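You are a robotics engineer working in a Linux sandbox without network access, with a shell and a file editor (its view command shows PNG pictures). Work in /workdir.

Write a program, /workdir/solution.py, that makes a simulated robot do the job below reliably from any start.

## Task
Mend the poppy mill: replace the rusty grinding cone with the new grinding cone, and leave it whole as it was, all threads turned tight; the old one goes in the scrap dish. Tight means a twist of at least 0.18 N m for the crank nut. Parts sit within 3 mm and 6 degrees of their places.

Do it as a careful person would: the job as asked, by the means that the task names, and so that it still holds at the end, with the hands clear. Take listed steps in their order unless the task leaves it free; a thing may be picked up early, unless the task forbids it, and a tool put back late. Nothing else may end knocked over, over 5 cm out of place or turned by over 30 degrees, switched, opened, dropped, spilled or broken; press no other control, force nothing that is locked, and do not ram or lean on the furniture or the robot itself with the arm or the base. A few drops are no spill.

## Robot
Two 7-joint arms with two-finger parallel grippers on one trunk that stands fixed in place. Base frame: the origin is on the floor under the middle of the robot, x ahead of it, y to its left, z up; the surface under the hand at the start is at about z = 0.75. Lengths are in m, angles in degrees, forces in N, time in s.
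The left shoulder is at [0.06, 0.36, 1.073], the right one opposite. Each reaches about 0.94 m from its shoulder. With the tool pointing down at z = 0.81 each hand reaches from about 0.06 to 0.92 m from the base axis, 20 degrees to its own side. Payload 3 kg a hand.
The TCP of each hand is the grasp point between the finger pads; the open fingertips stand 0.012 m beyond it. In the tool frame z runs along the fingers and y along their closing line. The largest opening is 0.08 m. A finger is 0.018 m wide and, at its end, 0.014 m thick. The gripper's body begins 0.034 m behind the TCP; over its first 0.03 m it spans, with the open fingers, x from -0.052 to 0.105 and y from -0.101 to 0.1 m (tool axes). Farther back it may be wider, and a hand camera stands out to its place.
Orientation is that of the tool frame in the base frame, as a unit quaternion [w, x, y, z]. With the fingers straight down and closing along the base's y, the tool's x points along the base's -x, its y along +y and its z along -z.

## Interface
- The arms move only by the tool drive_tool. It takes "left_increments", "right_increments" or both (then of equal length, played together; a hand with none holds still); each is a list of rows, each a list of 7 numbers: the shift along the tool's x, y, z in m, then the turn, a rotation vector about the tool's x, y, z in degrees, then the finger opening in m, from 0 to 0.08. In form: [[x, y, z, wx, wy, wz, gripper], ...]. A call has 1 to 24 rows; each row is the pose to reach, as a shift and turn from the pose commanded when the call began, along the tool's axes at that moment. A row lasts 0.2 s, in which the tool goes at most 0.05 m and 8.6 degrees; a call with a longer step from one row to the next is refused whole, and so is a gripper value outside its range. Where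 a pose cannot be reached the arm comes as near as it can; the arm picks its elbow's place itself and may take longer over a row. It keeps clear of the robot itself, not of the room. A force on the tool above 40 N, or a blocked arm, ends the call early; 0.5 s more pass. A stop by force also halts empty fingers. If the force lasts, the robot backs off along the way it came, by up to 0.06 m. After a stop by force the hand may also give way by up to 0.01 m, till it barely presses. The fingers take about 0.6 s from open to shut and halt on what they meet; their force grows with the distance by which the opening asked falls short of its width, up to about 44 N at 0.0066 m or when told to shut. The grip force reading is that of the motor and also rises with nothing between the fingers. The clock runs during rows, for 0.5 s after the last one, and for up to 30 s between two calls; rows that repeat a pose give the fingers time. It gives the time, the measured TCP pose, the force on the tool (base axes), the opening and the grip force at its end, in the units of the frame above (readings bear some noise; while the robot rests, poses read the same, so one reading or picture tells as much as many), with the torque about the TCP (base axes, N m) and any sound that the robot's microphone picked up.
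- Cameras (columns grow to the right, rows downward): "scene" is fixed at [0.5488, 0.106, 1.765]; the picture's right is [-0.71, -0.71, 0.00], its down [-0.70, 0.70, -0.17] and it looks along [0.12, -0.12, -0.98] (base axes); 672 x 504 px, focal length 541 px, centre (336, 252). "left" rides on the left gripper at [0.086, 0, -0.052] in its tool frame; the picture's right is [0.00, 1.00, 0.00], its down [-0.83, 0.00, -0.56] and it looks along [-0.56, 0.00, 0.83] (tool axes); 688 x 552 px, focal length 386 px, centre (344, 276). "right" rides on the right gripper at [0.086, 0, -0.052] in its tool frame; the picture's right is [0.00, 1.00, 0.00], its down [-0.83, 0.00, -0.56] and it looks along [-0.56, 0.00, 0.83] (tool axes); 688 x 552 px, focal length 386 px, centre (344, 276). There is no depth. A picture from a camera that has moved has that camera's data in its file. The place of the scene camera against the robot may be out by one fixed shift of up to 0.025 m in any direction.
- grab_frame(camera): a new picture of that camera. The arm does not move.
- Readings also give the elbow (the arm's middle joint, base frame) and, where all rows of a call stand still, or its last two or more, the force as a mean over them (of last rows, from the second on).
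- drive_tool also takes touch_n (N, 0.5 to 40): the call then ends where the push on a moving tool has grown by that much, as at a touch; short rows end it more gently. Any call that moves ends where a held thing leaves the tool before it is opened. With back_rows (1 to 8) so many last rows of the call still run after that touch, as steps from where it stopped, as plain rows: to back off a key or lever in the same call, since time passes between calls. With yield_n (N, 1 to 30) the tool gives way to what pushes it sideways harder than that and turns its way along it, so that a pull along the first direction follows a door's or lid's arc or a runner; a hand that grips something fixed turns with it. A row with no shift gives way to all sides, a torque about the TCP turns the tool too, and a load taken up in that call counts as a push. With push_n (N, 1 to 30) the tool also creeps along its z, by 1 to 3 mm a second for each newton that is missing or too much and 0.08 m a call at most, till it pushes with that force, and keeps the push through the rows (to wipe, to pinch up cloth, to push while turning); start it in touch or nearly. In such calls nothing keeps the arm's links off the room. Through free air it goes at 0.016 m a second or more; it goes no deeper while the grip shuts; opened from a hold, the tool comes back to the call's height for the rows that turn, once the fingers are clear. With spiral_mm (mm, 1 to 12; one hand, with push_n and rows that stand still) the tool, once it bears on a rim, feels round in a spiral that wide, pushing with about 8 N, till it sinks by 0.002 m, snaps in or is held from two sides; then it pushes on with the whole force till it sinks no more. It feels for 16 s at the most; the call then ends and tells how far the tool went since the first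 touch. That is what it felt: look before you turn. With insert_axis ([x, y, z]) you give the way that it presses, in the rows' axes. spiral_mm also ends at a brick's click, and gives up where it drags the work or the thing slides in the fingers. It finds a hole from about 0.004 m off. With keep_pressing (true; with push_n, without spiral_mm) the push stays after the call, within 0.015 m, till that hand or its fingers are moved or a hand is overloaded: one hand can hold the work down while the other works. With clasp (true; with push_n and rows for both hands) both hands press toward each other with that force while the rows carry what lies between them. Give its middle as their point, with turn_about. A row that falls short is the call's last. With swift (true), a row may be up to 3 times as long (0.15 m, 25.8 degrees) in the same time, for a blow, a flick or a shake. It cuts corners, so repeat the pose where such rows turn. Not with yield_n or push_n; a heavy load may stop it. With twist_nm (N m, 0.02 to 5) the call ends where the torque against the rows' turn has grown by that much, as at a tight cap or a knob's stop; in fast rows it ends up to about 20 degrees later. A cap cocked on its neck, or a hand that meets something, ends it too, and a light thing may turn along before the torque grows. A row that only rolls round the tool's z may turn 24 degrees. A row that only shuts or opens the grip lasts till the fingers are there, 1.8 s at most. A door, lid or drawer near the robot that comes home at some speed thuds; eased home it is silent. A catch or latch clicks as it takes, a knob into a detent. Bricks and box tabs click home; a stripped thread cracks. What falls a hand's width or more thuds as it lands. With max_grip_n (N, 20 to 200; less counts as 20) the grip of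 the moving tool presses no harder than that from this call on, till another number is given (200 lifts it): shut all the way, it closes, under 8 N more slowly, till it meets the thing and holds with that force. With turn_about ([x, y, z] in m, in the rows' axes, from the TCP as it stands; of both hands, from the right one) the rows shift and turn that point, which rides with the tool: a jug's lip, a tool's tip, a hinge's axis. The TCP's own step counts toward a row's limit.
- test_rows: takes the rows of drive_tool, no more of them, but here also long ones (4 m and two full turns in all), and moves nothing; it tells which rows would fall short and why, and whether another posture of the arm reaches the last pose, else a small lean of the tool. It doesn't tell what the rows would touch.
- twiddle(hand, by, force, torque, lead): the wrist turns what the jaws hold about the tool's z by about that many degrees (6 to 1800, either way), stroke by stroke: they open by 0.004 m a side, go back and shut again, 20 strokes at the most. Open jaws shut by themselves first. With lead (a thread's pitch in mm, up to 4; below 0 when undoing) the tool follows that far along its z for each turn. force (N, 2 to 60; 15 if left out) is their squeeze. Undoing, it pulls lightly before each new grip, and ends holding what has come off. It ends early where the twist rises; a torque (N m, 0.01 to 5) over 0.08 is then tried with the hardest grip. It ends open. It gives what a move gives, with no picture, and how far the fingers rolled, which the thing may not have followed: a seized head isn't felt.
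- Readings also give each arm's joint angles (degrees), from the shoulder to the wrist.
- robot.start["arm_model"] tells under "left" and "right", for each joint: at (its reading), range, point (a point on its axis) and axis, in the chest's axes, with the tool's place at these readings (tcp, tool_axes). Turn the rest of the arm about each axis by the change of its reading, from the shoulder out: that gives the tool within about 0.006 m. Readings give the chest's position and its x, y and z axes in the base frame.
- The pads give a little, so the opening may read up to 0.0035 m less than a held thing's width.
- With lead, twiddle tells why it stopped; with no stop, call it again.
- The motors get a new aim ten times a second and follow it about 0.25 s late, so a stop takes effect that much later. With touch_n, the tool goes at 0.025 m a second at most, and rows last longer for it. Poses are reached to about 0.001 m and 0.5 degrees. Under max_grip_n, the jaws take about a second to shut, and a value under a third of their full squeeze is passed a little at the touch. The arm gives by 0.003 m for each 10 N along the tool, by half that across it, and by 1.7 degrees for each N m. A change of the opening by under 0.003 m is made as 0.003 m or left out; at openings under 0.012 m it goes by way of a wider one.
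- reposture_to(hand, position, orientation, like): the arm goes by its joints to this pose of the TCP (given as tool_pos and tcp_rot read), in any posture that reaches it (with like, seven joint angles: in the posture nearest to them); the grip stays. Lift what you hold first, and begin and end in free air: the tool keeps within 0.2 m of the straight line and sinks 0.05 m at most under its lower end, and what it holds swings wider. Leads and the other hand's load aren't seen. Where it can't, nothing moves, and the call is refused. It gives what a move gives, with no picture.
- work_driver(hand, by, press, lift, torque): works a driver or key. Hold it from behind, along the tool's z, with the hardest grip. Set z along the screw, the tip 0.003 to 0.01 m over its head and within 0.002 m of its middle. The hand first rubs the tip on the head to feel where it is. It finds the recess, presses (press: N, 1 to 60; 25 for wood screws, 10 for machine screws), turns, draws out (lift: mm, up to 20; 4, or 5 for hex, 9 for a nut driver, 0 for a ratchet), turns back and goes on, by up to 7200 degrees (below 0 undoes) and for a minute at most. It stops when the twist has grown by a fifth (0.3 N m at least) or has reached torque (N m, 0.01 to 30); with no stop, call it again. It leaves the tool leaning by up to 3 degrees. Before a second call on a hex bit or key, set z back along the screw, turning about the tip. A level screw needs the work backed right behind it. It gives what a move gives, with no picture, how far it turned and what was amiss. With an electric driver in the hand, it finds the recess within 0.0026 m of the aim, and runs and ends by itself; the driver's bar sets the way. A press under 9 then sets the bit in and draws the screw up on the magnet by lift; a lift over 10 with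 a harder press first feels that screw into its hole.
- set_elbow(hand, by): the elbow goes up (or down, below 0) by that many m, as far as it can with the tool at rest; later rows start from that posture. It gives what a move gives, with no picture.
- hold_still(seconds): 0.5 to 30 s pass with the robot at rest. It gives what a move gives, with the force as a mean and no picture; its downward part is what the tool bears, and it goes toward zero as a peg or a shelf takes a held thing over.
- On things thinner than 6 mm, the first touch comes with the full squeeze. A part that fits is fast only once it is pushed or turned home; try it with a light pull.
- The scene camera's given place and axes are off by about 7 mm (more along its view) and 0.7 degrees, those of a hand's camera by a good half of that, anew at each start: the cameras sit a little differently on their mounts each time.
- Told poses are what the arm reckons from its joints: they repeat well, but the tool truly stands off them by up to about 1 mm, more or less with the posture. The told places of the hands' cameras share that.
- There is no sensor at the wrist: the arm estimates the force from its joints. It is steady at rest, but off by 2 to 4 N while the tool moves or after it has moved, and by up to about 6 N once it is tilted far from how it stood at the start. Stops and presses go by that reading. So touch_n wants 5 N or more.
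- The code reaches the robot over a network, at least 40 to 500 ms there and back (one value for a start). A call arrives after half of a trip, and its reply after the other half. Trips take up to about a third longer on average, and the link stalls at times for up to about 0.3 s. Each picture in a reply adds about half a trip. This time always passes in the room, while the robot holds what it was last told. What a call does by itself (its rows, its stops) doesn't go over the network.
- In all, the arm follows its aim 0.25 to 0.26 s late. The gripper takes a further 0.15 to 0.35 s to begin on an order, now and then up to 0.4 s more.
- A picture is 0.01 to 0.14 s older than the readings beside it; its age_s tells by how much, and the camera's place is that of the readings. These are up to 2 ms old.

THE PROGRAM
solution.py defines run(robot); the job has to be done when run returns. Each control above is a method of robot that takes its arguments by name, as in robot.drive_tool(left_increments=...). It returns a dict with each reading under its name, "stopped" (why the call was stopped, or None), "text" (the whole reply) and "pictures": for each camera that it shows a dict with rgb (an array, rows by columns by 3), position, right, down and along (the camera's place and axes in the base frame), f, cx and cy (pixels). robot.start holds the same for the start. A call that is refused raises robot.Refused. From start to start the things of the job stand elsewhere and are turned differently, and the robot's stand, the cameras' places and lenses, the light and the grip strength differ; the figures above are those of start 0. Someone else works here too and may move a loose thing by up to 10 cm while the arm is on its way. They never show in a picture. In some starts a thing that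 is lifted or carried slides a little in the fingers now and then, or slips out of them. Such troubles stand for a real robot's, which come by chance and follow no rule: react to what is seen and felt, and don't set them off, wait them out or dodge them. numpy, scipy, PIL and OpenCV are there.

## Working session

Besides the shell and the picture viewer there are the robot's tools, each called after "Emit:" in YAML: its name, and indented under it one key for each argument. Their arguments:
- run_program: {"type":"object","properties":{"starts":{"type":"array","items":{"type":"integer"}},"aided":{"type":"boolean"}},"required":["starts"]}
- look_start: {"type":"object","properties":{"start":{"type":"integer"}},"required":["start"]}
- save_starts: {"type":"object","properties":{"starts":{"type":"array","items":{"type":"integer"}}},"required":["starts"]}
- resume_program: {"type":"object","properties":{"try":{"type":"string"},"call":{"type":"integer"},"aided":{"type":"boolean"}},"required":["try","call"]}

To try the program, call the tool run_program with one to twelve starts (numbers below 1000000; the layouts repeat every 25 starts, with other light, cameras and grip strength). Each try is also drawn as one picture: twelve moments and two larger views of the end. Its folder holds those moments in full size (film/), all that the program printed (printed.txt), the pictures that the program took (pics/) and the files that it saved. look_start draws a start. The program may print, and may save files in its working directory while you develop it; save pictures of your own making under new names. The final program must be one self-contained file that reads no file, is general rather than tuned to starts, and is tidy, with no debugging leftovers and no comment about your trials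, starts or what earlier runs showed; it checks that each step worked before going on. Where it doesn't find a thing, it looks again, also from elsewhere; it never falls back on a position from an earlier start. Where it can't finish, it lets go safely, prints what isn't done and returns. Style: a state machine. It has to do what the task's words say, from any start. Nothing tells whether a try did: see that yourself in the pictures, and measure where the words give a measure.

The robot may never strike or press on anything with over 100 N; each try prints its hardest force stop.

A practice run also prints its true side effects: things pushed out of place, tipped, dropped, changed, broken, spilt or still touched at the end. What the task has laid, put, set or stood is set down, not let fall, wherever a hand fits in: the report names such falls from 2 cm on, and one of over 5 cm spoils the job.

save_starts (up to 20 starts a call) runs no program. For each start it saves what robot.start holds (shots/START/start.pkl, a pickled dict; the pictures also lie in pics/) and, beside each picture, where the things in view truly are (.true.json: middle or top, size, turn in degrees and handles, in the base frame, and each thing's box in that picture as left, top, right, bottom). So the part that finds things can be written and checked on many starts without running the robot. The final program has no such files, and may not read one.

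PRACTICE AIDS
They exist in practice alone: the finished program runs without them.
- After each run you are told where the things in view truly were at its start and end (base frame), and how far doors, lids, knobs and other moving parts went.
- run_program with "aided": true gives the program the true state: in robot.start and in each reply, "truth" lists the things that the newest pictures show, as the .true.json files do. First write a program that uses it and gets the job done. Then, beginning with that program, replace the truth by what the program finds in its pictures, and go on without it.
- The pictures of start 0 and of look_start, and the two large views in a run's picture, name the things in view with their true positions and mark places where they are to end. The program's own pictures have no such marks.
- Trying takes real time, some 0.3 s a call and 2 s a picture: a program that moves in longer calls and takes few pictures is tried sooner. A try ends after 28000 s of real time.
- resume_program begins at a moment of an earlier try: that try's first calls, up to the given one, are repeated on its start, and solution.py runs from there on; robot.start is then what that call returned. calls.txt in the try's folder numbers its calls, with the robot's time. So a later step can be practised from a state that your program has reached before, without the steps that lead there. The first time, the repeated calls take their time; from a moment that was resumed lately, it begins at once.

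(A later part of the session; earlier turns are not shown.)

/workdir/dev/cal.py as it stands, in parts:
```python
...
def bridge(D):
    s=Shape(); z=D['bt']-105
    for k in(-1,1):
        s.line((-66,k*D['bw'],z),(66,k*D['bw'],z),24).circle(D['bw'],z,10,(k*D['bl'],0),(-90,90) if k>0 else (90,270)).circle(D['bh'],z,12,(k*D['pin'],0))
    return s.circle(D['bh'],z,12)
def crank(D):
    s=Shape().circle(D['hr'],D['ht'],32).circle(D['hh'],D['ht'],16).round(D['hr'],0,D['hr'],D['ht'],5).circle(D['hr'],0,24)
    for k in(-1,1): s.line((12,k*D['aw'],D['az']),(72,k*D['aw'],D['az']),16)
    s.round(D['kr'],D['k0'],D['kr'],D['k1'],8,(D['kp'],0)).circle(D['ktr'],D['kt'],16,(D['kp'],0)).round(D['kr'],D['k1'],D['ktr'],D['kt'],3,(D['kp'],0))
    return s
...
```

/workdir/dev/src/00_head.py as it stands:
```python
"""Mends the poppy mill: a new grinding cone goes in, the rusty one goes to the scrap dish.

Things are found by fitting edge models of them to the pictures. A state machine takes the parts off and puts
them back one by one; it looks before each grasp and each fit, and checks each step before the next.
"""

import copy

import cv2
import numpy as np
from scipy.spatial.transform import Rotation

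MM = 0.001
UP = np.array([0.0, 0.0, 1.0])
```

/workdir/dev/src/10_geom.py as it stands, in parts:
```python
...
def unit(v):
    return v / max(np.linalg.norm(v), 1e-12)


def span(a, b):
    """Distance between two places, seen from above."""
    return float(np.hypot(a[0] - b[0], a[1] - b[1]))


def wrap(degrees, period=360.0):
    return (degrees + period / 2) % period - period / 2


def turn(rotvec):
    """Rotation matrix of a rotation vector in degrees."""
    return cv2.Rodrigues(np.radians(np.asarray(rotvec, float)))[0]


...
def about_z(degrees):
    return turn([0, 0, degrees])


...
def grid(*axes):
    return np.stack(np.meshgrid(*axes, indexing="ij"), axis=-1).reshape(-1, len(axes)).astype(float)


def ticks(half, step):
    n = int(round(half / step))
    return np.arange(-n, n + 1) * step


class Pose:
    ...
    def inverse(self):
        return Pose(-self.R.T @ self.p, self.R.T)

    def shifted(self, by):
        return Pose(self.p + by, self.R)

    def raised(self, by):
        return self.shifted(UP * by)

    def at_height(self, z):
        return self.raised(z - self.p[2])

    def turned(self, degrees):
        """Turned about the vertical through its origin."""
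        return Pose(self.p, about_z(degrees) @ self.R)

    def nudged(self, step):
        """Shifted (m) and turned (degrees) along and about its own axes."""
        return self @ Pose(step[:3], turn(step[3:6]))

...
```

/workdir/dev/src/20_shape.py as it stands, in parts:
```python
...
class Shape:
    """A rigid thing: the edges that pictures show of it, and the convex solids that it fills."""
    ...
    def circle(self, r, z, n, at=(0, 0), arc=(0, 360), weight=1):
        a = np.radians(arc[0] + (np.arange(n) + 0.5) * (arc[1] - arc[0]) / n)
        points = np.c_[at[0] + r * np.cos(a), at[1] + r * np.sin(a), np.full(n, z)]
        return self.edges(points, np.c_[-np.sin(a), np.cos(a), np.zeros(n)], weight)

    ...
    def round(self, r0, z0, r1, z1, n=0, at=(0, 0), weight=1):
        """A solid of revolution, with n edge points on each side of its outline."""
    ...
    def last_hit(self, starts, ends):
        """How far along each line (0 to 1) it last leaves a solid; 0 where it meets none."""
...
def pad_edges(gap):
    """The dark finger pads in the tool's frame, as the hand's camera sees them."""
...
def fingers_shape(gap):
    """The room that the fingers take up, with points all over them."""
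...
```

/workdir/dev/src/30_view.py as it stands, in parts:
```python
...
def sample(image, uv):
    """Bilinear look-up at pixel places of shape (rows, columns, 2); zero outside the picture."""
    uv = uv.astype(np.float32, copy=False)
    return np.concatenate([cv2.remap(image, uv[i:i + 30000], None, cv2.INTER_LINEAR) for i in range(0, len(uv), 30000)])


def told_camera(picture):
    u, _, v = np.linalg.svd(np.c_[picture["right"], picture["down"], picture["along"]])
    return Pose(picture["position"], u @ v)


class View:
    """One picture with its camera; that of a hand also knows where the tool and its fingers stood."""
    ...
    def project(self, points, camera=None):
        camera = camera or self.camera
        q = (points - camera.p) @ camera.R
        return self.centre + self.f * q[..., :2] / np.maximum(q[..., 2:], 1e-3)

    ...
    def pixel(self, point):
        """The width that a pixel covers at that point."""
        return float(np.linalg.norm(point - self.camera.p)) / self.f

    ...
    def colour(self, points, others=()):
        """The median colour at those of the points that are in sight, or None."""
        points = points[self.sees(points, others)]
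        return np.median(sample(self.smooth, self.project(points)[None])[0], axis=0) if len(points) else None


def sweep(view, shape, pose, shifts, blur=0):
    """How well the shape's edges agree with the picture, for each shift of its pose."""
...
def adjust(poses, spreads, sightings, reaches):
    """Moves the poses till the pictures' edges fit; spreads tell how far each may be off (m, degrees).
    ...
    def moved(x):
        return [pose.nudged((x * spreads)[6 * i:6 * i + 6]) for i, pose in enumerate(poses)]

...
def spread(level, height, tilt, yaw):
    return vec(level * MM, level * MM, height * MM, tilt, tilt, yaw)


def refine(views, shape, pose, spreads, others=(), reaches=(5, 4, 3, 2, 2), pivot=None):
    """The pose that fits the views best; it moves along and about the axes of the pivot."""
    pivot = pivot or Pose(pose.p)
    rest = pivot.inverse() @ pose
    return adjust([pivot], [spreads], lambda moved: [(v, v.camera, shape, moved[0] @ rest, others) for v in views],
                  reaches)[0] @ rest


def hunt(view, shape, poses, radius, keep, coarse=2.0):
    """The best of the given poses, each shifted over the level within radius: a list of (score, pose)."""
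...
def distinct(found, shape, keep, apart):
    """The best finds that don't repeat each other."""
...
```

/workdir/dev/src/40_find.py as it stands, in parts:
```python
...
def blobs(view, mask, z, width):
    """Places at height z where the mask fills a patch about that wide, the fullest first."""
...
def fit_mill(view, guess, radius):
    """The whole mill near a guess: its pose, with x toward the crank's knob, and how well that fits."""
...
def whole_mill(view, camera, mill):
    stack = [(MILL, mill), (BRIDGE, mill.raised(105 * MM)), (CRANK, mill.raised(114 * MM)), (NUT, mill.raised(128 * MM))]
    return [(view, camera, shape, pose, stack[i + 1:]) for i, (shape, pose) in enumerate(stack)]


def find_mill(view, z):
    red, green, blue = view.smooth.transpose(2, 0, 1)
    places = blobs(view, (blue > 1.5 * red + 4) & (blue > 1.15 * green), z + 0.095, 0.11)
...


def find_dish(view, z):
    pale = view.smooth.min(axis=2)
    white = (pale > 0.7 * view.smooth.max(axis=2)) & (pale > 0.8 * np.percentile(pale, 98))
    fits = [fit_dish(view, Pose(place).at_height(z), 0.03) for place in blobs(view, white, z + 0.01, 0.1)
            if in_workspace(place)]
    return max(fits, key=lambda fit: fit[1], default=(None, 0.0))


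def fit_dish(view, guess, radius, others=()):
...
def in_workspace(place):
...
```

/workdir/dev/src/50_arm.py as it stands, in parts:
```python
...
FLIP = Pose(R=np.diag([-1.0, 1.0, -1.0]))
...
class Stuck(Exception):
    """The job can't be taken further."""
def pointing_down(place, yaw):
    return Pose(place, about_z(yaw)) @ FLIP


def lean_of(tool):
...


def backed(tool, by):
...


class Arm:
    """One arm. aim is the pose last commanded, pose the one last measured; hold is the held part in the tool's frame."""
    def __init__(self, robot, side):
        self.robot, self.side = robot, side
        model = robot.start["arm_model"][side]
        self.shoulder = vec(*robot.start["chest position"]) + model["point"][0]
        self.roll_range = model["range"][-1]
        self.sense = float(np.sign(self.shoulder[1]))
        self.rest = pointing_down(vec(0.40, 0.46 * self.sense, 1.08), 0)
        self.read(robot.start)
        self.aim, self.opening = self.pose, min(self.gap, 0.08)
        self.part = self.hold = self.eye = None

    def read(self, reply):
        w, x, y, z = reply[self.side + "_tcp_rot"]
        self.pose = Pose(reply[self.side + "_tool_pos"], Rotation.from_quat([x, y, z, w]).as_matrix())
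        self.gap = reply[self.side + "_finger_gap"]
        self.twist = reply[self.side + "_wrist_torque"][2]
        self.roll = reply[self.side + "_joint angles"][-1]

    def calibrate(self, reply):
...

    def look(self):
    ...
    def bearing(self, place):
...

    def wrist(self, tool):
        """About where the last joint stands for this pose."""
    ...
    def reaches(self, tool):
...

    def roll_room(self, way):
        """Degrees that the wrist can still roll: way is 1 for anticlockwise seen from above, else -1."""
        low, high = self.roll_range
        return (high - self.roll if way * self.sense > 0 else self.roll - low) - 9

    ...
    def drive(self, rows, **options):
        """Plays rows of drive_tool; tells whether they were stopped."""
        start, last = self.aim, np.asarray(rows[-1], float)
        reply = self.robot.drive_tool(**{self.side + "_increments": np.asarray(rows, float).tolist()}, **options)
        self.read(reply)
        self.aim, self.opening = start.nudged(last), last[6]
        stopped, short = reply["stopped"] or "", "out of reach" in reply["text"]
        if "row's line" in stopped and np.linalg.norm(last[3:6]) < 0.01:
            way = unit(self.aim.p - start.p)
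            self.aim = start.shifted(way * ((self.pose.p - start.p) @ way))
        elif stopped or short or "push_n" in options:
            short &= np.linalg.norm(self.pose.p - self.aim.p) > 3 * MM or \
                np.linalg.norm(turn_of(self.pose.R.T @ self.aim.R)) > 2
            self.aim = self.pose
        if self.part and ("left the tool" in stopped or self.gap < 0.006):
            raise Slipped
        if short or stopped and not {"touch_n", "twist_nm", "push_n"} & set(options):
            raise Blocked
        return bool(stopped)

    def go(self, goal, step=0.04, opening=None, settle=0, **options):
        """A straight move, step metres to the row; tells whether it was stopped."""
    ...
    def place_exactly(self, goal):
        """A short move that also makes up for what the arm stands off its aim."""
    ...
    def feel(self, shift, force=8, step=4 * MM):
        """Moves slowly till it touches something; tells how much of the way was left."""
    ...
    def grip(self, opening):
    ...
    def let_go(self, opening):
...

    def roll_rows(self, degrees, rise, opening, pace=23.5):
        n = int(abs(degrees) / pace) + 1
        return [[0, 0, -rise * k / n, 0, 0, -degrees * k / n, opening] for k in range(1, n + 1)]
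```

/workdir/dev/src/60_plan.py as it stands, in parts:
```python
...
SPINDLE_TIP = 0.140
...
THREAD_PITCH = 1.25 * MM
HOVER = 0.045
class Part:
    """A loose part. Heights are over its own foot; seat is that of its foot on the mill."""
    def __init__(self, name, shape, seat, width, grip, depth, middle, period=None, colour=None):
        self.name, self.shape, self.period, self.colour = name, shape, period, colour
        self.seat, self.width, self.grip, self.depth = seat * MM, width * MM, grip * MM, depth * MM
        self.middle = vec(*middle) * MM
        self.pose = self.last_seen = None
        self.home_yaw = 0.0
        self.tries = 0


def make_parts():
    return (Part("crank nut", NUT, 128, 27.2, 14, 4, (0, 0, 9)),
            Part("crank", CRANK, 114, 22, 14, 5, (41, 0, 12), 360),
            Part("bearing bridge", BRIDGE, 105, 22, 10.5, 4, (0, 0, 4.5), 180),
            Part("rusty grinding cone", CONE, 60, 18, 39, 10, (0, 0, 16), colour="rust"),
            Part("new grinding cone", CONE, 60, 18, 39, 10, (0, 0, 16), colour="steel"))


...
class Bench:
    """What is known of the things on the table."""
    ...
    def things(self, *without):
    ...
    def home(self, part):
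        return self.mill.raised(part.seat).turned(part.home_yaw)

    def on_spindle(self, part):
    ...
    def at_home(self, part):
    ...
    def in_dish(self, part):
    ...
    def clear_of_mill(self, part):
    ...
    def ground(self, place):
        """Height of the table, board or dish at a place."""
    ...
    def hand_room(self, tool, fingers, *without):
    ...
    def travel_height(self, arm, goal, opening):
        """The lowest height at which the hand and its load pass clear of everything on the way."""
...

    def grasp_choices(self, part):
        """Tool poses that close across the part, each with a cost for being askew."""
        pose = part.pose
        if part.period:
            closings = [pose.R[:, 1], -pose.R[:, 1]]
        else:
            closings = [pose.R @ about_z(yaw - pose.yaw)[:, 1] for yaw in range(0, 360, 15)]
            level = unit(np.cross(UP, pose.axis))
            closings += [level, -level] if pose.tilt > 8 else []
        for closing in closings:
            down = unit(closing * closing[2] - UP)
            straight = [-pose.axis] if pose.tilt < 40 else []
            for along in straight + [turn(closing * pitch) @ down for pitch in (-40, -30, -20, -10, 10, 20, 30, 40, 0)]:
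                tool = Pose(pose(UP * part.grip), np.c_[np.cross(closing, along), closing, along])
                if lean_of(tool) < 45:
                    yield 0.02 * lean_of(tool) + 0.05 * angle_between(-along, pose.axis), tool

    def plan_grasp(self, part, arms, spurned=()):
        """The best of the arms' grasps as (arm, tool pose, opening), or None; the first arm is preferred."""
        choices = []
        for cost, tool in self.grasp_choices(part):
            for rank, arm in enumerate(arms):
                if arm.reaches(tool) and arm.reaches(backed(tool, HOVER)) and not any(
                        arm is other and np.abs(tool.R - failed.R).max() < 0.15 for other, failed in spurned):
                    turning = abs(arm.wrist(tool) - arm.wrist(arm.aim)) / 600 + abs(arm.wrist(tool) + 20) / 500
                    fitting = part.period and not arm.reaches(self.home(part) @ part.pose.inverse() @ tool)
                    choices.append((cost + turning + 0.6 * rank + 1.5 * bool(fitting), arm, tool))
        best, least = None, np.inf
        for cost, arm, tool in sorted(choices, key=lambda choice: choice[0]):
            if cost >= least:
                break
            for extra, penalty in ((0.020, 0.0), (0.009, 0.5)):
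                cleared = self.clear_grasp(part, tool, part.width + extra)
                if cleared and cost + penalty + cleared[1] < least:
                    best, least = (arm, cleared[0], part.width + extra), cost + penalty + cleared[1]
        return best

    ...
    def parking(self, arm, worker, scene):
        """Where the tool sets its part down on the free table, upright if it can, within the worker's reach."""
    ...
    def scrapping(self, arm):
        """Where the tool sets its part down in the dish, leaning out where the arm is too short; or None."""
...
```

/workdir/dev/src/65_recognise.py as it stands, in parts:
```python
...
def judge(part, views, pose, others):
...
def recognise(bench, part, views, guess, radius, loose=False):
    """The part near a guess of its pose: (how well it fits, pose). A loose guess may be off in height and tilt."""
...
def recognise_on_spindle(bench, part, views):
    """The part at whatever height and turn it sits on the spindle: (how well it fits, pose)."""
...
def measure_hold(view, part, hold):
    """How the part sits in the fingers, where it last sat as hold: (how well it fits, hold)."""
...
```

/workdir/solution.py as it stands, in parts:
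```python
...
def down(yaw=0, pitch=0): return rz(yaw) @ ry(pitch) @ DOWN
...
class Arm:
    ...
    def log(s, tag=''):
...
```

```bash
cd /workdir/dev; python - <<'EOF'
p='src/60_plan.py'; s=open(p).read()
s=s.replace("        self.home_yaw = 0.0\n","")
s=s.replace("self.mill.raised(part.seat).turned(part.home_yaw)","self.mill.raised(part.seat)")
s=s.replace('''def make_parts():
    return (Part("crank nut", NUT, 128, 27.2, 14, 4, (0, 0, 9)),
            Part("crank", CRANK, 114, 22, 14, 5, (41, 0, 12), 360),
            Part("bearing bridge", BRIDGE, 105, 22, 10.5, 4, (0, 0, 4.5), 180),
            Part("rusty grinding cone", CONE, 60, 18, 39, 10, (0, 0, 16), colour="rust"),
            Part("new grinding cone", CONE, 60, 18, 39, 10, (0, 0, 16), colour="steel"))
''','''def make_parts():
    return (Part("crank nut", NUT, 128, 27.2, 14, 4, (0, 0, 9), None, lambda r, g, b: max(r, g, b) < 0.42),
            Part("crank", CRANK, 114, 22, 14, 5, (41, 0, 12), 360),
            Part("bearing bridge", BRIDGE, 105, 22, 10.5, 4, (0, 0, 4.5), 180),
            Part("rusty grinding cone", CONE, 60, 18, 39, 10, (0, 0, 16), None, lambda r, g, b: r > 1.4 * g or r < 0.15),
            Part("new grinding cone", CONE, 60, 18, 39, 10, (0, 0, 16), None, lambda r, g, b: r < 1.75 * g))
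''')
s=s.replace("        self.tries = 0\n","        self.spurned = []\n")
s=s.replace("def plan_grasp(self, part, arms, spurned=()):","def plan_grasp(self, part, arms):").replace("for other, failed in spurned","for other, failed in part.spurned")
s=s.replace('''    def grasp_choices(self, part):''','''    def fitting(self, arm):
        """Where the tool holds its part just over the spindle's tip, or None if the arm can't."""
        over = self.mill.raised(SPINDLE_TIP + 0.008)
        tools = [over.turned(yaw) @ arm.hold.inverse() for yaw in range(0, 360, arm.part.period or 10)]
        tools = [tool for tool in tools if arm.reaches(tool) and lean_of(tool) < 35]
        return min(tools, key=lambda tool: abs(arm.wrist(tool) - arm.wrist(arm.aim)), default=None)

    def sinking(self, arm, tool, depth):
        """How much of that depth the tool can sink before the hand is in the way."""
        fingers = fingers_shape(arm.part.width + 0.010)
        while depth > 0 and min(self.hand_room(tool.raised(-depth), fingers)) < 1.2 * MM:
            depth -= 0.5 * MM
        return depth

    def grasp_choices(self, part):''')
open(p,'w').write(s)

p='src/50_arm.py'; s=open(p).read()
s=s.replace('''    def roll_room(self, way):''','''    def within_reach(self, tool):
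        """The pose, drawn in toward the shoulder if it lies too far out."""
        toward = unit((self.shoulder - tool.p) * (1, 1, 0))
        drawn = (tool.shifted(toward * by) for by in np.arange(0, 0.4, 2 * MM))
        return next((pose for pose in drawn if self.reaches(pose)), tool)

    def roll_room(self, way):''')
s=s.replace('''        self.part = self.hold = self.eye = None
''','''        self.part = self.hold = self.eye = None
        self.calibrate(robot.start)
''')
s=s[:s.index("    def roll_rows(")]+'''    def roll_by(self, degrees, rise=0.0, pace=23.5, **options):
        """Rolls anticlockwise, seen from above, while rising; tells whether it was stopped."""
        n = int(abs(degrees) / pace) + 1
        return self.drive([[0, 0, -rise * k / n, 0, 0, -degrees * k / n, self.opening] for k in range(1, n + 1)], **options)

    def regrip(self, way, opening):
        """Opens the fingers, rolls back as far as the wrist goes that way, and shuts them again."""
        degrees = way * self.roll_room(way)
        n = int(abs(degrees) / 23.5) + 1
        rows = [[0, 0, 0, 0, 0, -degrees * k / n, opening] for k in (*range(n + 1), n)]
        self.drive(rows + [rows[-1][:6] + [0.0]])
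'''
s=s.replace("self.roll = reply","self.wrist_angle = reply").replace("high - self.roll if way * self.sense > 0 else self.roll - low","high - self.wrist_angle if way * self.sense > 0 else self.wrist_angle - low")
open(p,'w').write(s)

p='src/40_find.py'; s=open(p).read()
s=s.replace('''def find_dish(view, z):''','''def measure_mill(views, eye, mill):
    """The hand's camera and the mill, fitted together to views from several sides."""
    def sightings(poses):
        seen = [(view.bare, view.tool @ poses[0], pad_edges(view.gap), view.tool, ()) for view in views]
        return seen + [sight for view in views for sight in whole_mill(view, view.tool @ poses[0], poses[1])[:2]]

    return adjust([eye, mill], [spread(1.5, 1.5, 0.1, 0.3), spread(5, 5, 0, 2)], sightings, (6, 4, 3, 2, 2))


def calibrate_scene(view, seen, mill):
    """The true place of the scene camera, which shows the mill as if it stood at seen."""
    camera = mill @ seen.inverse() @ view.camera
    return adjust([camera], [spread(4, 4, 0.2, 0.5)], lambda moved: whole_mill(view, moved[0], mill), (3, 2, 2))[0]


def find_board(view, mill):
    pose = hunt(view, BOARD, [mill.turned(yaw) for yaw in ticks(3, 1)], 0.08, 1, 1.5)[0][1]
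    return refine([view], BOARD, pose, spread(4, 0, 0, 1), reaches=(4, 3, 2))


def find_dish(view, z):''')
open(p,'w').write(s)
EOF
cat > src/68_search.py <<'EOF'


# ---------------------------------------------------------------- searching for a part that is lost

class Terrain:
    """The heights of what a part can come to rest on, around a place."""

    CELL, HALF = 2 * MM, 0.26

    def __init__(self, things, table, place):
        self.corner = place[:2] - self.HALF
        n = len(ticks(self.HALF, self.CELL))
        floor = grid(ticks(self.HALF, self.CELL), ticks(self.HALF, self.CELL), [table]) + place * (1, 1, 0)
        heights = np.zeros(len(floor))
        for shape, pose in things:
            corners, back = pose(shape.points), pose.inverse()
            near = ((floor > corners.min(axis=0) - 0.012) & (floor < corners.max(axis=0) + 0.012))[:, :2].all(axis=1)
            if near.any():
                tops = 0.3 * shape.last_hit(back(floor[near]), back(floor[near] + 0.3 * UP))
                heights[near] = np.maximum(heights[near], tops)
        self.heights = (table + heights).reshape(n, n).T.astype(np.float32)

    def landings(self, points, places):
        """The places, each at the height at which points that are shifted there touch down."""
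        cells = ((points[:, :2] - self.corner) / self.CELL).astype(np.float32) + (places[:, None, :2] / self.CELL).astype(np.float32)
        return np.c_[places[:, :2], (sample(self.heights, cells) - points[:, 2].astype(np.float32)).max(axis=1)]


def ways_to_lie(part, askew):
    """Turns in which the part lies on the flat, or else at any slant; its middle is at the origin."""
    if part.period:
        rolls = range(0, part.period, 30) if askew else range(0, part.period, 90)
        pitches = ticks(48, 12) if askew else [0]
        turns = [about_z(yaw) @ turn((0, pitch, 0)) @ turn((roll, 0, 0))
                 for yaw in range(0, part.period, 6 if askew else 3) for pitch in pitches for roll in rolls]
    else:
        tilts = range(15, 180, 15) if askew else (0, 90, 105, 180)
        turns = [about_z(yaw) @ turn((0, tilt, 0)) for tilt in tilts
                 for yaw in np.linspace(0, 360, 1 + int(26 * np.sin(np.radians(tilt))), endpoint=False)]
    return [Pose(-R @ part.middle, R) for R in turns]


def spot(bench, part, view, place, radius, askew):
    """The likeliest poses of the part within radius of a place: a list of (how well it fits, pose)."""
    others = bench.things(part)
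    spanning = (bench.crank.shape, bench.bridge.shape)
    grounds = [[thing for thing in others if thing[0] not in spanning]]
    grounds += [others] if askew and len(grounds[0]) < len(others) else []
    step = (5 if askew and part.period else 3) * view.pixel(place)
    places = grid(ticks(radius, step), ticks(radius, step), [0])
    places = places[np.linalg.norm(places, axis=1) <= radius] + place
    found = []
    for terrain in (Terrain(things, bench.table, place) for things in grounds):
        for way in ways_to_lie(part, askew):
            landings = terrain.landings(way(part.shape.points[::3]), places)
            start = way.shifted(landings[len(landings) // 2])
            scores = sweep(view, part.shape, start, landings - landings[len(landings) // 2], step / view.pixel(place) / 2)
            found.append((scores.max(), way.shifted(landings[scores.argmax()])))
    fits = []
    for _, pose in distinct(found, part.shape, 25, 6 * MM):
        pose = settle(part, [view], pose, others, askew)
        fits.append((judge(part, [view], pose, others), pose))
    return distinct(fits, part.shape, 4, 6 * MM)


def settle(part, views, pose, others, askew):
    spreads = spread(4, 5, 6, 6) if askew else spread(4, 1, 1.5, 6)
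    return refine(views, part.shape, pose, spreads, others, (8, 6, 4, 3, 2, 2), Pose(pose(part.middle)))


def changes(before, after, z, known):
    """Places at height z where the scene has changed, other than at known things; the clearest first."""
    ratio = np.log(cv2.GaussianBlur(after.rgb, (0, 0), 1.2) + 20) - np.log(cv2.GaussianBlur(before.rgb, (0, 0), 1.2) + 20)
    changed = (np.abs(ratio - np.median(ratio[::4, ::4], axis=(0, 1))).max(axis=2) > 0.14).astype(np.uint8)
    for shape, pose in known:
        outline = cv2.convexHull(np.round(after.project(pose(shape.points))).astype(np.int32))
        cv2.polylines(cv2.fillConvexPoly(changed, outline, 0), [outline], True, 0, 9)
    return [place for place in blobs(after, changed, z, 0.04) if in_workspace(place)]
EOF
cat > src/70_job.py <<'EOF'


# ---------------------------------------------------------------- the job

BOARD_TOP = 0.762
NUT_OPENING = 0.040
THREAD_START = 8 * MM
TIGHT_ENOUGH, TIGHTEN_TO = 0.28, 0.40
MOST_STATES, MOST_MISHAPS = 400, 40


class Job:
    """The state machine: each state is a method that returns the next one, or None at the end."""

    def __init__(self, robot):
        self.robot, self.bench = robot, Bench()
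        self.arms = [Arm(robot, side) for side in ("left", "right")]
        self.arm = self.worker = self.arms[0]
        self.scene = self.scene_camera = None
        self.part = self.delivery = None
        self.threaded = self.tight = True
        self.mishaps = 0

    def run(self):
        state = self.survey
        try:
            for _ in range(MOST_STATES):
                try:
                    state = state()
                except Slipped:
                    state = self.after_slip
                except (Blocked, self.robot.Refused):
                    state = self.back_off
                if state is None:
                    return print("The mill is mended and the rusty cone lies in the scrap dish.")
            raise Stuck("it takes too many tries")
        except Stuck as reason:
            self.give_up(reason)

    # ---- moving and looking

    def mishap(self, what):
        self.mishaps += 1
        print(what)
        if self.mishaps > MOST_MISHAPS:
            raise Stuck(what)

    def retire(self, arm):
        if span(arm.aim.p, arm.rest.p) > 0.01:
            arm.go(arm.within_reach(arm.aim.at_height(max(arm.aim.p[2], BOARD_TOP + 0.22))))
            arm.go(arm.rest, 0.048)

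    def use(self, arm):
        if arm is not self.arm:
            self.retire(self.arm)
        self.arm = arm
        return arm

    def travel(self, goal, opening=None, settle=1):
        """Up, across and down to a pose, no higher than the things on the way need."""
        arm = self.arm
        z = self.bench.travel_height(arm, goal, opening or arm.opening)
        for pose in (arm.aim, goal):
            if z > pose.p[2] + MM:
                arm.go(arm.within_reach(pose.at_height(z)))
        arm.go(goal, opening=opening, settle=settle)

    def overview(self):
        """A picture of the scene with the arms out of the way."""
        for arm in self.arms:
            self.retire(arm)
        picture = self.robot.grab_frame(camera="scene")["pictures"]["scene"]
        return View(picture, self.scene_camera or told_camera(picture))

    def look_at(self, place, height, yaw=0):
        """A picture of a place from that height over it, with the hand turned by yaw from straight out."""
        arm = self.arm
        tool = pointing_down(place + UP * height, arm.bearing(place) + yaw)
        self.travel(arm.within_reach(tool.nudged(vec(0.15 * height, 0, 0, 0, 0, 0))), 0.05)
        return arm.look()

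    def nearest_arm(self, place):
        return min(self.arms, key=lambda arm: span(arm.shoulder, place))

    def check_hold(self):
        """Takes a picture and finds how the held part now sits in the fingers."""
        arm = self.arm
        view = arm.look()
        if arm.gap < 0.006:
            raise Slipped
        quality, hold = measure_hold(view, arm.part, arm.hold)
        if quality > SURE:
            arm.hold = hold
        return view

    # ---- states: getting to know the bench

    def survey(self):
        for _ in range(2):
            self.scene = self.overview()
            self.bench.mill, quality = find_mill(self.scene, BOARD_TOP)
            if quality > SURE:
                return self.measure
        for arm in self.arms:
            self.use(arm).go(pointing_down(vec(0.6, 0.1 * arm.sense, 1.1), 0), settle=1)
            self.bench.mill, quality = find_mill(arm.look(), BOARD_TOP)
            if quality > SURE:
                return self.measure
        raise Stuck("the mill is nowhere to be seen")

    def measure(self):
        """Measures the mill from close by, and by it the cameras."""
        bench = self.bench
        self.use(self.nearest_arm(bench.mill.p))
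        view = self.look_at(bench.mill.p - vec(0.05, 0, 0), 0.25)
        mill, quality = fit_mill(view, bench.mill.at_height(BOARD_TOP), 0.04)
        if quality < SURE:
            self.mishap("The mill doesn't show where it was expected.")
            return self.survey
        bench.mill = mill
        for part in bench.parts[:4]:
            part.pose = bench.home(part)
        arm = self.worker = self.use(self.nearest_arm(mill.p))
        views = []
        for yaw in (60, -30, -120):
            self.travel(pointing_down(mill.p + UP * 0.19, arm.bearing(mill.p) + yaw), NUT_OPENING)
            views.append(arm.look())
        arm.eye, bench.mill = measure_mill(views, views[0].tool.inverse() @ views[0].camera, mill)
        for part in bench.parts[:4]:
            part.pose = bench.home(part)
        seen = fit_mill(self.scene, bench.mill, 0.04)[0]
        self.scene.camera = self.scene_camera = calibrate_scene(self.scene, seen, bench.mill)
        return self.take_stock

    def take_stock(self):
        bench, scene = self.bench, self.scene
        bench.board = find_board(scene, bench.mill)
        dish, quality = find_dish(scene, bench.mill.p[2])
        bench.dish = dish if quality > SURE else None
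        others = bench.things()
        cones = [pose for _, pose in hunt(scene, CONE, [Pose(bench.mill.p)], 0.36, 30, 1.0)
                 if in_workspace(pose.p) and span(pose.p, bench.mill.p) > 0.09]
        cone = max(cones, key=lambda pose: judge(bench.new, [scene], pose, others))
        bench.new.pose = cone.at_height(bench.ground(cone.p))
        return self.choose

    # ---- state: what comes next

    def choose(self):
        bench = self.bench
        for part in bench.parts:
            if part.pose is None:
                self.part = part
                return self.search
        if bench.dish is None:
            return self.seek_dish
        order = [bench.new, bench.bridge, bench.crank, bench.nut]
        if not bench.in_dish(bench.rusty):
            self.part, self.delivery = bench.rusty, self.scrap
            above = order[1:] if not bench.clear_of_mill(bench.rusty) else []
        else:
            order = list(itertools.dropwhile(bench.at_home, order))
            if order == [bench.nut] and bench.on_spindle(bench.nut) or not order and not self.tight:
                return self.screw
            if not order:
                return self.inspect
            self.part, self.delivery, above = order[0], self.fit, order[1:]
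        in_the_way = [part for part in above if not bench.clear_of_mill(part)]
        if in_the_way:
            self.part, self.delivery = max(in_the_way, key=lambda part: part.pose(part.middle)[2]), self.park
        return self.unscrew if self.part is bench.nut and self.threaded else self.pick

    # ---- states: the nut

    def surround_nut(self):
        """Brings the open fingers round the nut on the spindle."""
        arm, bench = self.use(self.worker), self.bench
        place = bench.mill.at_height(bench.nut.pose.p[2] + bench.nut.grip).p
        yaw = (arm.aim @ FLIP).yaw if span(arm.aim.p, place) < 0.02 else arm.bearing(place)
        tool = pointing_down(place, yaw)
        self.travel(tool.raised(0.03), NUT_OPENING, 0)
        if arm.feel(-UP * 0.03, 10) > 2 * MM:
            raise Blocked
        return arm

    def has_nut(self):
        return abs(self.arm.gap - self.bench.nut.width) < 3.5 * MM

    def unscrew(self):
        arm, nut = self.surround_nut(), self.bench.nut
        self.tight = False
        for _ in range(14):
            arm.regrip(-1, NUT_OPENING)
            if not self.has_nut():
                raise Blocked
            degrees = arm.roll_room(1)
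            arm.roll_by(degrees, THREAD_PITCH * degrees / 360)
            nut.pose = nut.pose.raised(THREAD_PITCH * degrees / 360)
            if nut.pose.p[2] > self.bench.home(nut).p[2] + THREAD_START:
                turning = arm.aim
                if not arm.go(turning.raised(5 * MM), 2 * MM, touch_n=8):
                    self.threaded = False
                    arm.part, arm.hold, nut.pose = nut, turning.inverse() @ nut.pose, None
                    return self.lift
                arm.go(turning)
        raise Stuck("the crank nut doesn't come off")

    def screw(self):
        arm, nut = self.surround_nut(), self.bench.nut
        home = self.bench.home(nut).p[2]
        self.threaded = True
        while nut.pose.p[2] > home - 2.5 * MM:
            arm.regrip(1, NUT_OPENING)
            if not self.has_nut():
                raise Blocked
            left = (nut.pose.p[2] - home) / THREAD_PITCH * 360
            if left > 5 * 360:
                arm.go(arm.aim.raised(-0.8 * MM))
            degrees, before = arm.roll_room(-1) - 30, arm.aim
            stopped = arm.roll_by(-degrees, -THREAD_PITCH * degrees / 360, 23.5 if left > 700 else 12,
                                  **({} if left > 1000 else {"twist_nm": 0.25}))
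            nut.pose = nut.pose.raised(arm.aim.p[2] - before.p[2])
            if stopped and self.tighten():
                self.tight, nut.pose = True, self.bench.home(nut)
                arm.go(backed(arm.aim, HOVER))
                return self.choose
            arm.aim = pointing_down(self.bench.mill.at_height(nut.pose.p[2] + nut.grip).p, (arm.aim @ FLIP).yaw)
        self.mishap("The crank nut hasn't come tight.")
        raise Blocked

    def tighten(self):
        """Turns the nut on in small steps and lets go; tells whether it took the twist."""
        arm, twists = self.arm, []
        for _ in range(int(min(arm.roll_room(-1) + 6, 40) / 4)):
            arm.roll_by(-4)
            lag = wrap((arm.pose @ FLIP).yaw - (arm.aim @ FLIP).yaw)
            twists.append((arm.twist + lag / 2) / 2)
            if len(twists) > 1 and np.mean(twists[-2:]) > TIGHTEN_TO:
                break
        arm.grip(NUT_OPENING)
        return len(twists) > 1 and np.mean(twists[-2:]) > TIGHT_ENOUGH

    # ---- states: taking a part

    def pick(self):
        bench, part = self.bench, self.part
        arms = [self.worker] + [arm for arm in self.arms if arm is not self.worker]
        for looks in range(5):
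            plan = bench.plan_grasp(part, arms)
            if plan is None:
                raise Stuck(f"no hand gets at the {part.name}")
            arm, tool, opening = plan
            hover = backed(tool, HOVER)
            if looks and arm is self.arm and np.linalg.norm(hover.p - arm.aim.p) < 0.012 \
                    and np.abs(hover.R - arm.aim.R).max() < 0.3:
                break
            self.use(arm)
            self.travel(hover, opening)
            if not self.confirm(part, 0.015):
                return self.choose
        arm.go(backed(tool, HOVER - 0.01), opening=opening)
        if arm.feel(tool.p - arm.aim.p, 10) > 2 * MM:
            part.spurned.append((arm, tool))
            raise Blocked
        arm.grip(0.0)
        if abs(arm.gap - part.width) > 3.5 * MM:
            part.spurned.append((arm, tool))
            arm.grip(opening)
            raise Blocked
        arm.part, arm.hold, part.pose = part, arm.pose.inverse() @ part.pose, None
        return self.lift

    def confirm(self, part, radius):
        """Looks whether the part lies where it is thought to; if not, it counts as lost."""
        bench, views = self.bench, [self.arm.look()]
        if bench.on_spindle(part):
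            quality, pose = recognise_on_spindle(bench, part, views)
            if part.shape is CONE and not bench.at_home(bench.bridge) and quality < SURE:
                quality, pose = 1.0, bench.home(part)
        else:
            quality, pose = recognise(bench, part, views, part.pose, radius, part.pose.tilt > 3)
        part.last_seen, part.pose = part.pose.p, pose if quality > SURE else None
        if part.pose is None:
            self.mishap(f"The {part.name} isn't where it was expected.")
        return part.pose is not None

    def lift(self):
        """Draws the held part off the spindle, or up from where it lay."""
        arm, mill = self.arm, self.bench.mill
        held = arm.aim @ arm.hold
        if span(held.p, mill.p) < 5 * MM:
            if arm.feel(UP * (mill.p[2] + SPINDLE_TIP + 0.012 - held.p[2]), 20) > 2 * MM:
                raise Blocked
        else:
            arm.go(arm.aim.raised(0.02), 0.01)
        self.check_hold()
        return self.delivery

    # ---- states: putting a part

    def lower(self, tool):
        """Sets the held part down with the tool at about that pose, and draws back."""
        arm, part = self.arm, self.arm.part
        arm.go(tool.raised(0.008), 0.012)
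        if arm.feel(-UP * 0.012, 6, 2 * MM) > 0.008:
            arm.go(arm.aim.raised(0.01))
        part.pose = tool @ arm.hold
        part.spurned = []
        arm.let_go(part.width + 0.016)
        arm.go(backed(arm.aim, HOVER), settle=1)
        self.confirm(part, 0.012)
        return self.choose

    def approach(self, plan):
        """Carries the part to just over where plan() puts the tool, minding slides on the way."""
        for looks in range(4):
            tool = plan()
            if tool is None or looks and span(tool.p, self.arm.aim.p) < 0.012 and np.abs(tool.R - self.arm.aim.R).max() < 0.3:
                break
            self.travel(tool.raised(0.025))
            view = self.check_hold()
            if self.delivery == self.scrap and not self.check_dish(view):
                return None
        return tool

    def park(self):
        self.delivery = self.park
        tool = self.approach(lambda: self.bench.parking(self.arm, self.worker, self.scene))
        if tool is None:
            raise Stuck(f"there is no room for the {self.part.name}")
        return self.lower(tool)

    def check_dish(self, view):
        arm, bench = self.arm, self.bench
        others = [(MILL, bench.mill), (arm.part.shape, arm.pose @ arm.hold)]
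        dish, quality = fit_dish(view, Pose(bench.dish.p), 0.02, others)
        bench.dish = dish if quality > SURE else None
        return bench.dish is not None

    def scrap(self):
        tool = self.approach(lambda: self.bench.scrapping(self.arm))
        return self.park if tool is None else self.lower(tool)

    def fit(self):
        """Lowers the held part over the spindle onto its seat."""
        arm, bench, part = self.arm, self.bench, self.arm.part
        seat = part.seat + THREAD_START * (part is bench.nut)
        for attempt in range(5):
            for looks in range(4):
                tool = bench.fitting(arm)
                if tool is None:
                    return self.park
                if looks and np.linalg.norm(tool.p - arm.pose.p) < 3 * MM and np.abs(tool.R - arm.pose.R).max() < 0.05:
                    break
                self.travel(tool) if span(tool.p, arm.aim.p) > 0.02 else arm.go(tool, 0.01, settle=1)
                view = self.check_hold()
            held = [(part.shape, arm.pose @ arm.hold)] + bench.things()[3:]
            mill = refine([view], MILL, bench.mill, spread(1, 0.2, 0, 0.3), held, (4, 3, 2))
            tool = mill @ bench.mill.inverse() @ tool
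            arm.place_exactly(tool)
            depth = (tool @ arm.hold).p[2] - mill.p[2] - seat
            free = bench.sinking(arm, tool, depth + 1.5 * MM)
            left = arm.feel(-UP * free, 7, 3 * MM)
            if free - left > min(free, depth) - 2.5 * MM:
                part.pose, part.spurned = bench.mill.raised(seat), []
                arm.let_go(part.width + 0.010)
                arm.go(arm.aim.raised(HOVER), 0.02, settle=1)
                self.confirm(part, 0.0)
                return self.choose
            self.mishap(f"The {part.name} met something on its way to its seat.")
            arm.go(tool, 0.01)
        return self.park

    # ---- states: mishaps

    def after_slip(self):
        arm, part = self.arm, self.arm.part
        part.last_seen, part.spurned = (arm.pose @ arm.hold).p, []
        arm.part = arm.hold = None
        self.mishap(f"The {part.name} slipped out of the fingers.")
        arm.go(arm.within_reach(arm.aim.at_height(max(arm.aim.p[2], self.bench.mill.p[2] + 0.22))))
        return self.choose

    def back_off(self):
        arm, part = self.arm, self.part
        self.mishap("A move was stopped short.")
        if arm.part:
            arm.go(arm.within_reach(arm.aim.raised(0.02)), 0.01)
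            self.check_hold()
            return self.lift
        if arm.opening < 0.01 and part:
            arm.grip(part.width + 0.012)
        arm.go(arm.within_reach(backed(arm.aim, HOVER)), 0.01)
        if part and part.pose:
            part.last_seen, part.pose = part.pose.p, None
        return self.choose if self.bench.board else self.survey

    def search(self):
        bench, part = self.bench, self.part
        if self.search_at(part.last_seen):
            return self.choose
        known = [(other.shape, other.pose) for other in bench.parts if other.pose]
        for place in changes(self.scene, self.overview(), bench.mill.p[2], known)[:4]:
            if self.search_at(place):
                return self.choose
        raise Stuck(f"the {part.name} is nowhere to be seen")

    def search_at(self, place):
        bench, part = self.bench, self.part
        place = vec(place[0], place[1], bench.ground(place))
        near_mill = span(place, bench.mill.p) < 0.1
        place[2] += 0.09 * near_mill
        arm = self.use(self.worker if span(self.worker.shoulder, place) < 0.83 else self.nearest_arm(place))
        views = [self.look_at(place, 0.14, yaw) for yaw in (40, -40)]
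        others = bench.things(part)
        fits = [recognise_on_spindle(bench, part, views)] if near_mill else []
        for askew in (False, True):
            if max([0] + [quality for quality, _ in fits]) < 0.72:
                for _, pose in spot(bench, part, views[-1], place, 0.08 if askew else 0.12, askew):
                    pose = settle(part, views, pose, others, True)
                    fits.append((judge(part, views, pose, others), pose))
        quality, pose = max(fits, key=lambda fit: fit[0])
        part.pose = pose if quality > SURE else None
        return part.pose is not None

    def seek_dish(self):
        bench = self.bench
        dish, quality = find_dish(self.overview(), bench.mill.p[2])
        for side in (1, -1):
            if quality < SURE:
                place = bench.mill.p + vec(-0.05, 0.2 * side, 0)
                self.use(self.nearest_arm(place))
                dish, quality = find_dish(self.look_at(place, 0.26), bench.mill.p[2])
        if quality < SURE:
            raise Stuck("the scrap dish is nowhere to be seen")
        bench.dish = dish
        return self.choose

    # ---- states: the end

    def inspect(self):
        for arm in self.arms:
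            self.retire(arm)
        return None

    def give_up(self, reason):
        bench = self.bench
        try:
            if self.arm.part:
                self.park()
            for arm in self.arms:
                self.retire(arm)
        except (Stuck, Blocked, Slipped, self.robot.Refused):
            pass
        print(f"Not finished: {reason}.")


def run(robot):
    Job(robot).run()
EOF
sed -i 's/^import copy$/import copy\nimport itertools/' src/00_head.py
cat > hook.py <<'EOF'


# ================================================================ DEV HOOK
import pickle as _pk, time as _tm, traceback as _tb
np.set_printoptions(precision=1, suppress=True, linewidth=250)
_LOG = open('log.txt', 'w'); _S = dict(n=0, clock=0.0, truth={}, fresh={}, looks=[], job=None)
_NAMES = {'crank nut': 'crank nut', 'crank': 'mill crank', 'bearing bridge': 'bearing bridge', 'rusty grinding cone': 'rusty grinding cone', 'new grinding cone': 'grinding cone'}
_CENTRE = {'crank nut': (0, 0, 8), 'crank': (41.4, 0, 21), 'bearing bridge': (0, 0, 4.5), 'rusty grinding cone': (0, 0, 22), 'new grinding cone': (0, 0, 22)}
def _log(*a): print(f"[{_S['n']} {_S['clock']:.0f}]", *a, file=_LOG, flush=True)
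def _p(pose): return 'None' if pose is None else f"{pose.p*1e3} y{pose.yaw:.1f} t{pose.tilt:.1f}"
def _err(part, pose):
    t = _S['fresh'].get(_NAMES[part.name])
    if t is None: return 'no truth'
    s = f"true {np.array(t['centre'])*1e3} y{t['yaw']} t{t['tilt']}"
    return s if pose is None else f"ERR {(pose(vec(*_CENTRE[part.name])*MM)-t['centre'])*1e3} " + s
class _Robot:
    def __init__(s, r): s._r = r; s.start = r.start; s.Refused = r.Refused; s._see(r.start)
    def _see(s, o):
        if o.get('truth') and o.get('pictures'):
            _S['fresh'] = {t['name']: t for t in o['truth']}; _S['truth'].update(_S['fresh'])
    def __getattr__(s, name):
        def call(**kw):
            try: o = getattr(s._r, name)(**kw)
            except s.Refused as e:
                _S['n'] += 1; _log('REFUSED', name, str(e)[:300]); raise
            _S['n'] += 1; _S['clock'] = o.get('clock', _S['clock']); s._see(o); _S['last'] = o
            if name == 'grab_frame':
                pic = {k: v for k, v in o['pictures'][kw['camera']].items() if k != 'rgb'}; job = _S['job']; b = job.bench
                _S['looks'].append(dict(n=_S['n'], cam=kw['camera'], pic=pic, reply={k: v for k, v in o.items() if k not in ('pictures', 'text')}, state=_S.get('state'),
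                    part=job.part and job.part.name, poses={k: (v.p, v.R) for k, v in [('mill', b.mill), ('board', b.board), ('dish', b.dish), ('scene', job.scene_camera), ('hold', job.arm.hold)] + [(a.side, a.eye) for a in job.arms] + [(p.name, p.pose) for p in b.parts] if v}))
            if name == 'drive_tool':
                h = 'left' if 'left_increments' in kw else 'right'; rows = kw[h + '_increments']
                extra = [l[:130] for l in o['text'].split('\n') if not l.startswith(('left_', 'right_', 'chest', 'clock', 'stopped', 'stops so')) and 'joints allow' not in l]
                _log(f"   {h[0]} {len(rows)}r {np.array(rows[-1][:3])*1e3} {np.array(rows[-1][3:6])} g{rows[-1][6]*1e3:.0f} { {k: v for k, v in kw.items() if 'incr' not in k} or ''} -> {np.array(o[h+'_tool_pos'])*1e3} f{np.array(o[h+'_contact_force'])} tz{o[h+'_wrist_torque'][2]} gap{o[h+'_finger_gap']*1e3:.1f} gf{o[h+'_grasp_force']} q7 {o[h+'_joint angles'][-1]}", (o['stopped'] or '')[:110], extra or '')
            return o
        return call
def _wrap_state(name):
    f = getattr(Job, name)
    def g(self, *a, **k):
        _S['state'] = name; _log('STATE', name, self.part and self.part.name, *[x for x in a if isinstance(x, np.ndarray)]); return f(self, *a, **k)
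    setattr(Job, name, g)
for _n in 'survey measure take_stock unscrew screw tighten pick lift park scrap fit after_slip back_off search search_at seek_dish inspect give_up'.split():
    if hasattr(Job, _n): _wrap_state(_n)
def _spy(name, show):
    f = globals()[name]
    def g(*a, **k):
        t = _tm.process_time(); r = f(*a, **k); _log(' ', name, show(r, *a), f'({_tm.process_time()-t:.1f}s)'); return r
    globals()[name] = g
def _col(part, v, pose): 
    c = v.colour(pose(Shape().circle(7, part.middle[2] / MM, 12).points)); return None if c is None else (c + 4) / np.percentile(v.rgb[::4, ::4], 95) * 100
_spy('recognise', lambda r, b, part, views, *a: f"{part.name} q{r[0]:.2f} {_p(r[1])} {_err(part, r[1])} col{_col(part, views[-1], r[1])}")
_spy('recognise_on_spindle', lambda r, b, part, views: f"{part.name} q{r[0]:.2f} {_p(r[1])} {_err(part, r[1])} col{_col(part, views[-1], r[1])}")
_spy('measure_hold', lambda r, v, part, hold: f"{part.name} q{r[0]:.2f} was {hold.p*1e3} now {r[1].p*1e3} t{(FLIP@r[1]).tilt:.1f} {_p(v.tool@r[1])} {_err(part, v.tool@r[1])}")
_spy('spot', lambda r, b, part, v, place, rad, askew: f"{part.name} askew={askew} " + ' | '.join(f"q{q:.2f} {_p(p)}" for q, p in r[:3]) + ' ' + _err(part, r[0][1] if r else None))
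_spy('measure_mill', lambda r, views, eye, mill: f"{_p(r[1])} was {_p(mill)} eye moved {(r[0].p-eye.p)*1e3} true {_S['truth'].get('poppy mill', {}).get('centre')}")
_spy('fit_mill', lambda r, *a: f"q{r[1]:.2f} {_p(r[0])}")
_spy('find_board', lambda r, *a: _p(r))
_spy('fit_dish', lambda r, *a: f"q{r[1]:.2f} {_p(r[0])} true {_S['fresh'].get('scrap dish', {}).get('centre')}")
_spy('changes', lambda r, *a: str([p * 1e3 for p in r]))
_mishap = Job.mishap
def _mis(self, what): _log('MISHAP', what); return _mishap(self, what)
Job.mishap = _mis
_drive = Arm.drive
def _drv(self, rows, **k):
    r = _drive(self, rows, **k)
    if _S.get('state') == 'tighten':
        msg = f"lag {wrap((self.pose @ FLIP).yaw - (self.aim @ FLIP).yaw):.2f} twist {self.twist}"
        if _S['truth'] and len(rows) == 1:
            self.robot.grab_frame(camera=self.side); msg += f" nut {_S['fresh'].get('crank nut')and(_S['fresh']['crank nut']['yaw'],_S['fresh']['crank nut']['centre'][2])} again {_S['last'][self.side+'_wrist_torque'][2]}"
        _log('   TW', msg)
    return r
Arm.drive = _drv
def run(robot):
    r = _Robot(robot)
    try:
        _S['job'] = job = Job(r); job.run()
        for p in job.bench.parts: _log('END', p.name, _p(p.pose))
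    except Exception:
        _log(_tb.format_exc()); print('CRASH', _tb.format_exc()[-400:])
    finally:
        _pk.dump(_S['looks'], open('looks.pkl', 'wb')); print(f"calls {_S['n']} clock {_S['clock']:.0f}")
EOF
cat > build.sh <<'EOF'
#!/bin/bash
cd /workdir/dev
cat src/*.py > /workdir/solution.py
for f in "$@"; do cat $f >> /workdir/solution.py; done
python -m py_compile /workdir/solution.py && wc -l /workdir/solution.py
EOF
chmod +x build.sh; ./build.sh hook.py
```

```text
1650 /workdir/solution.py
```

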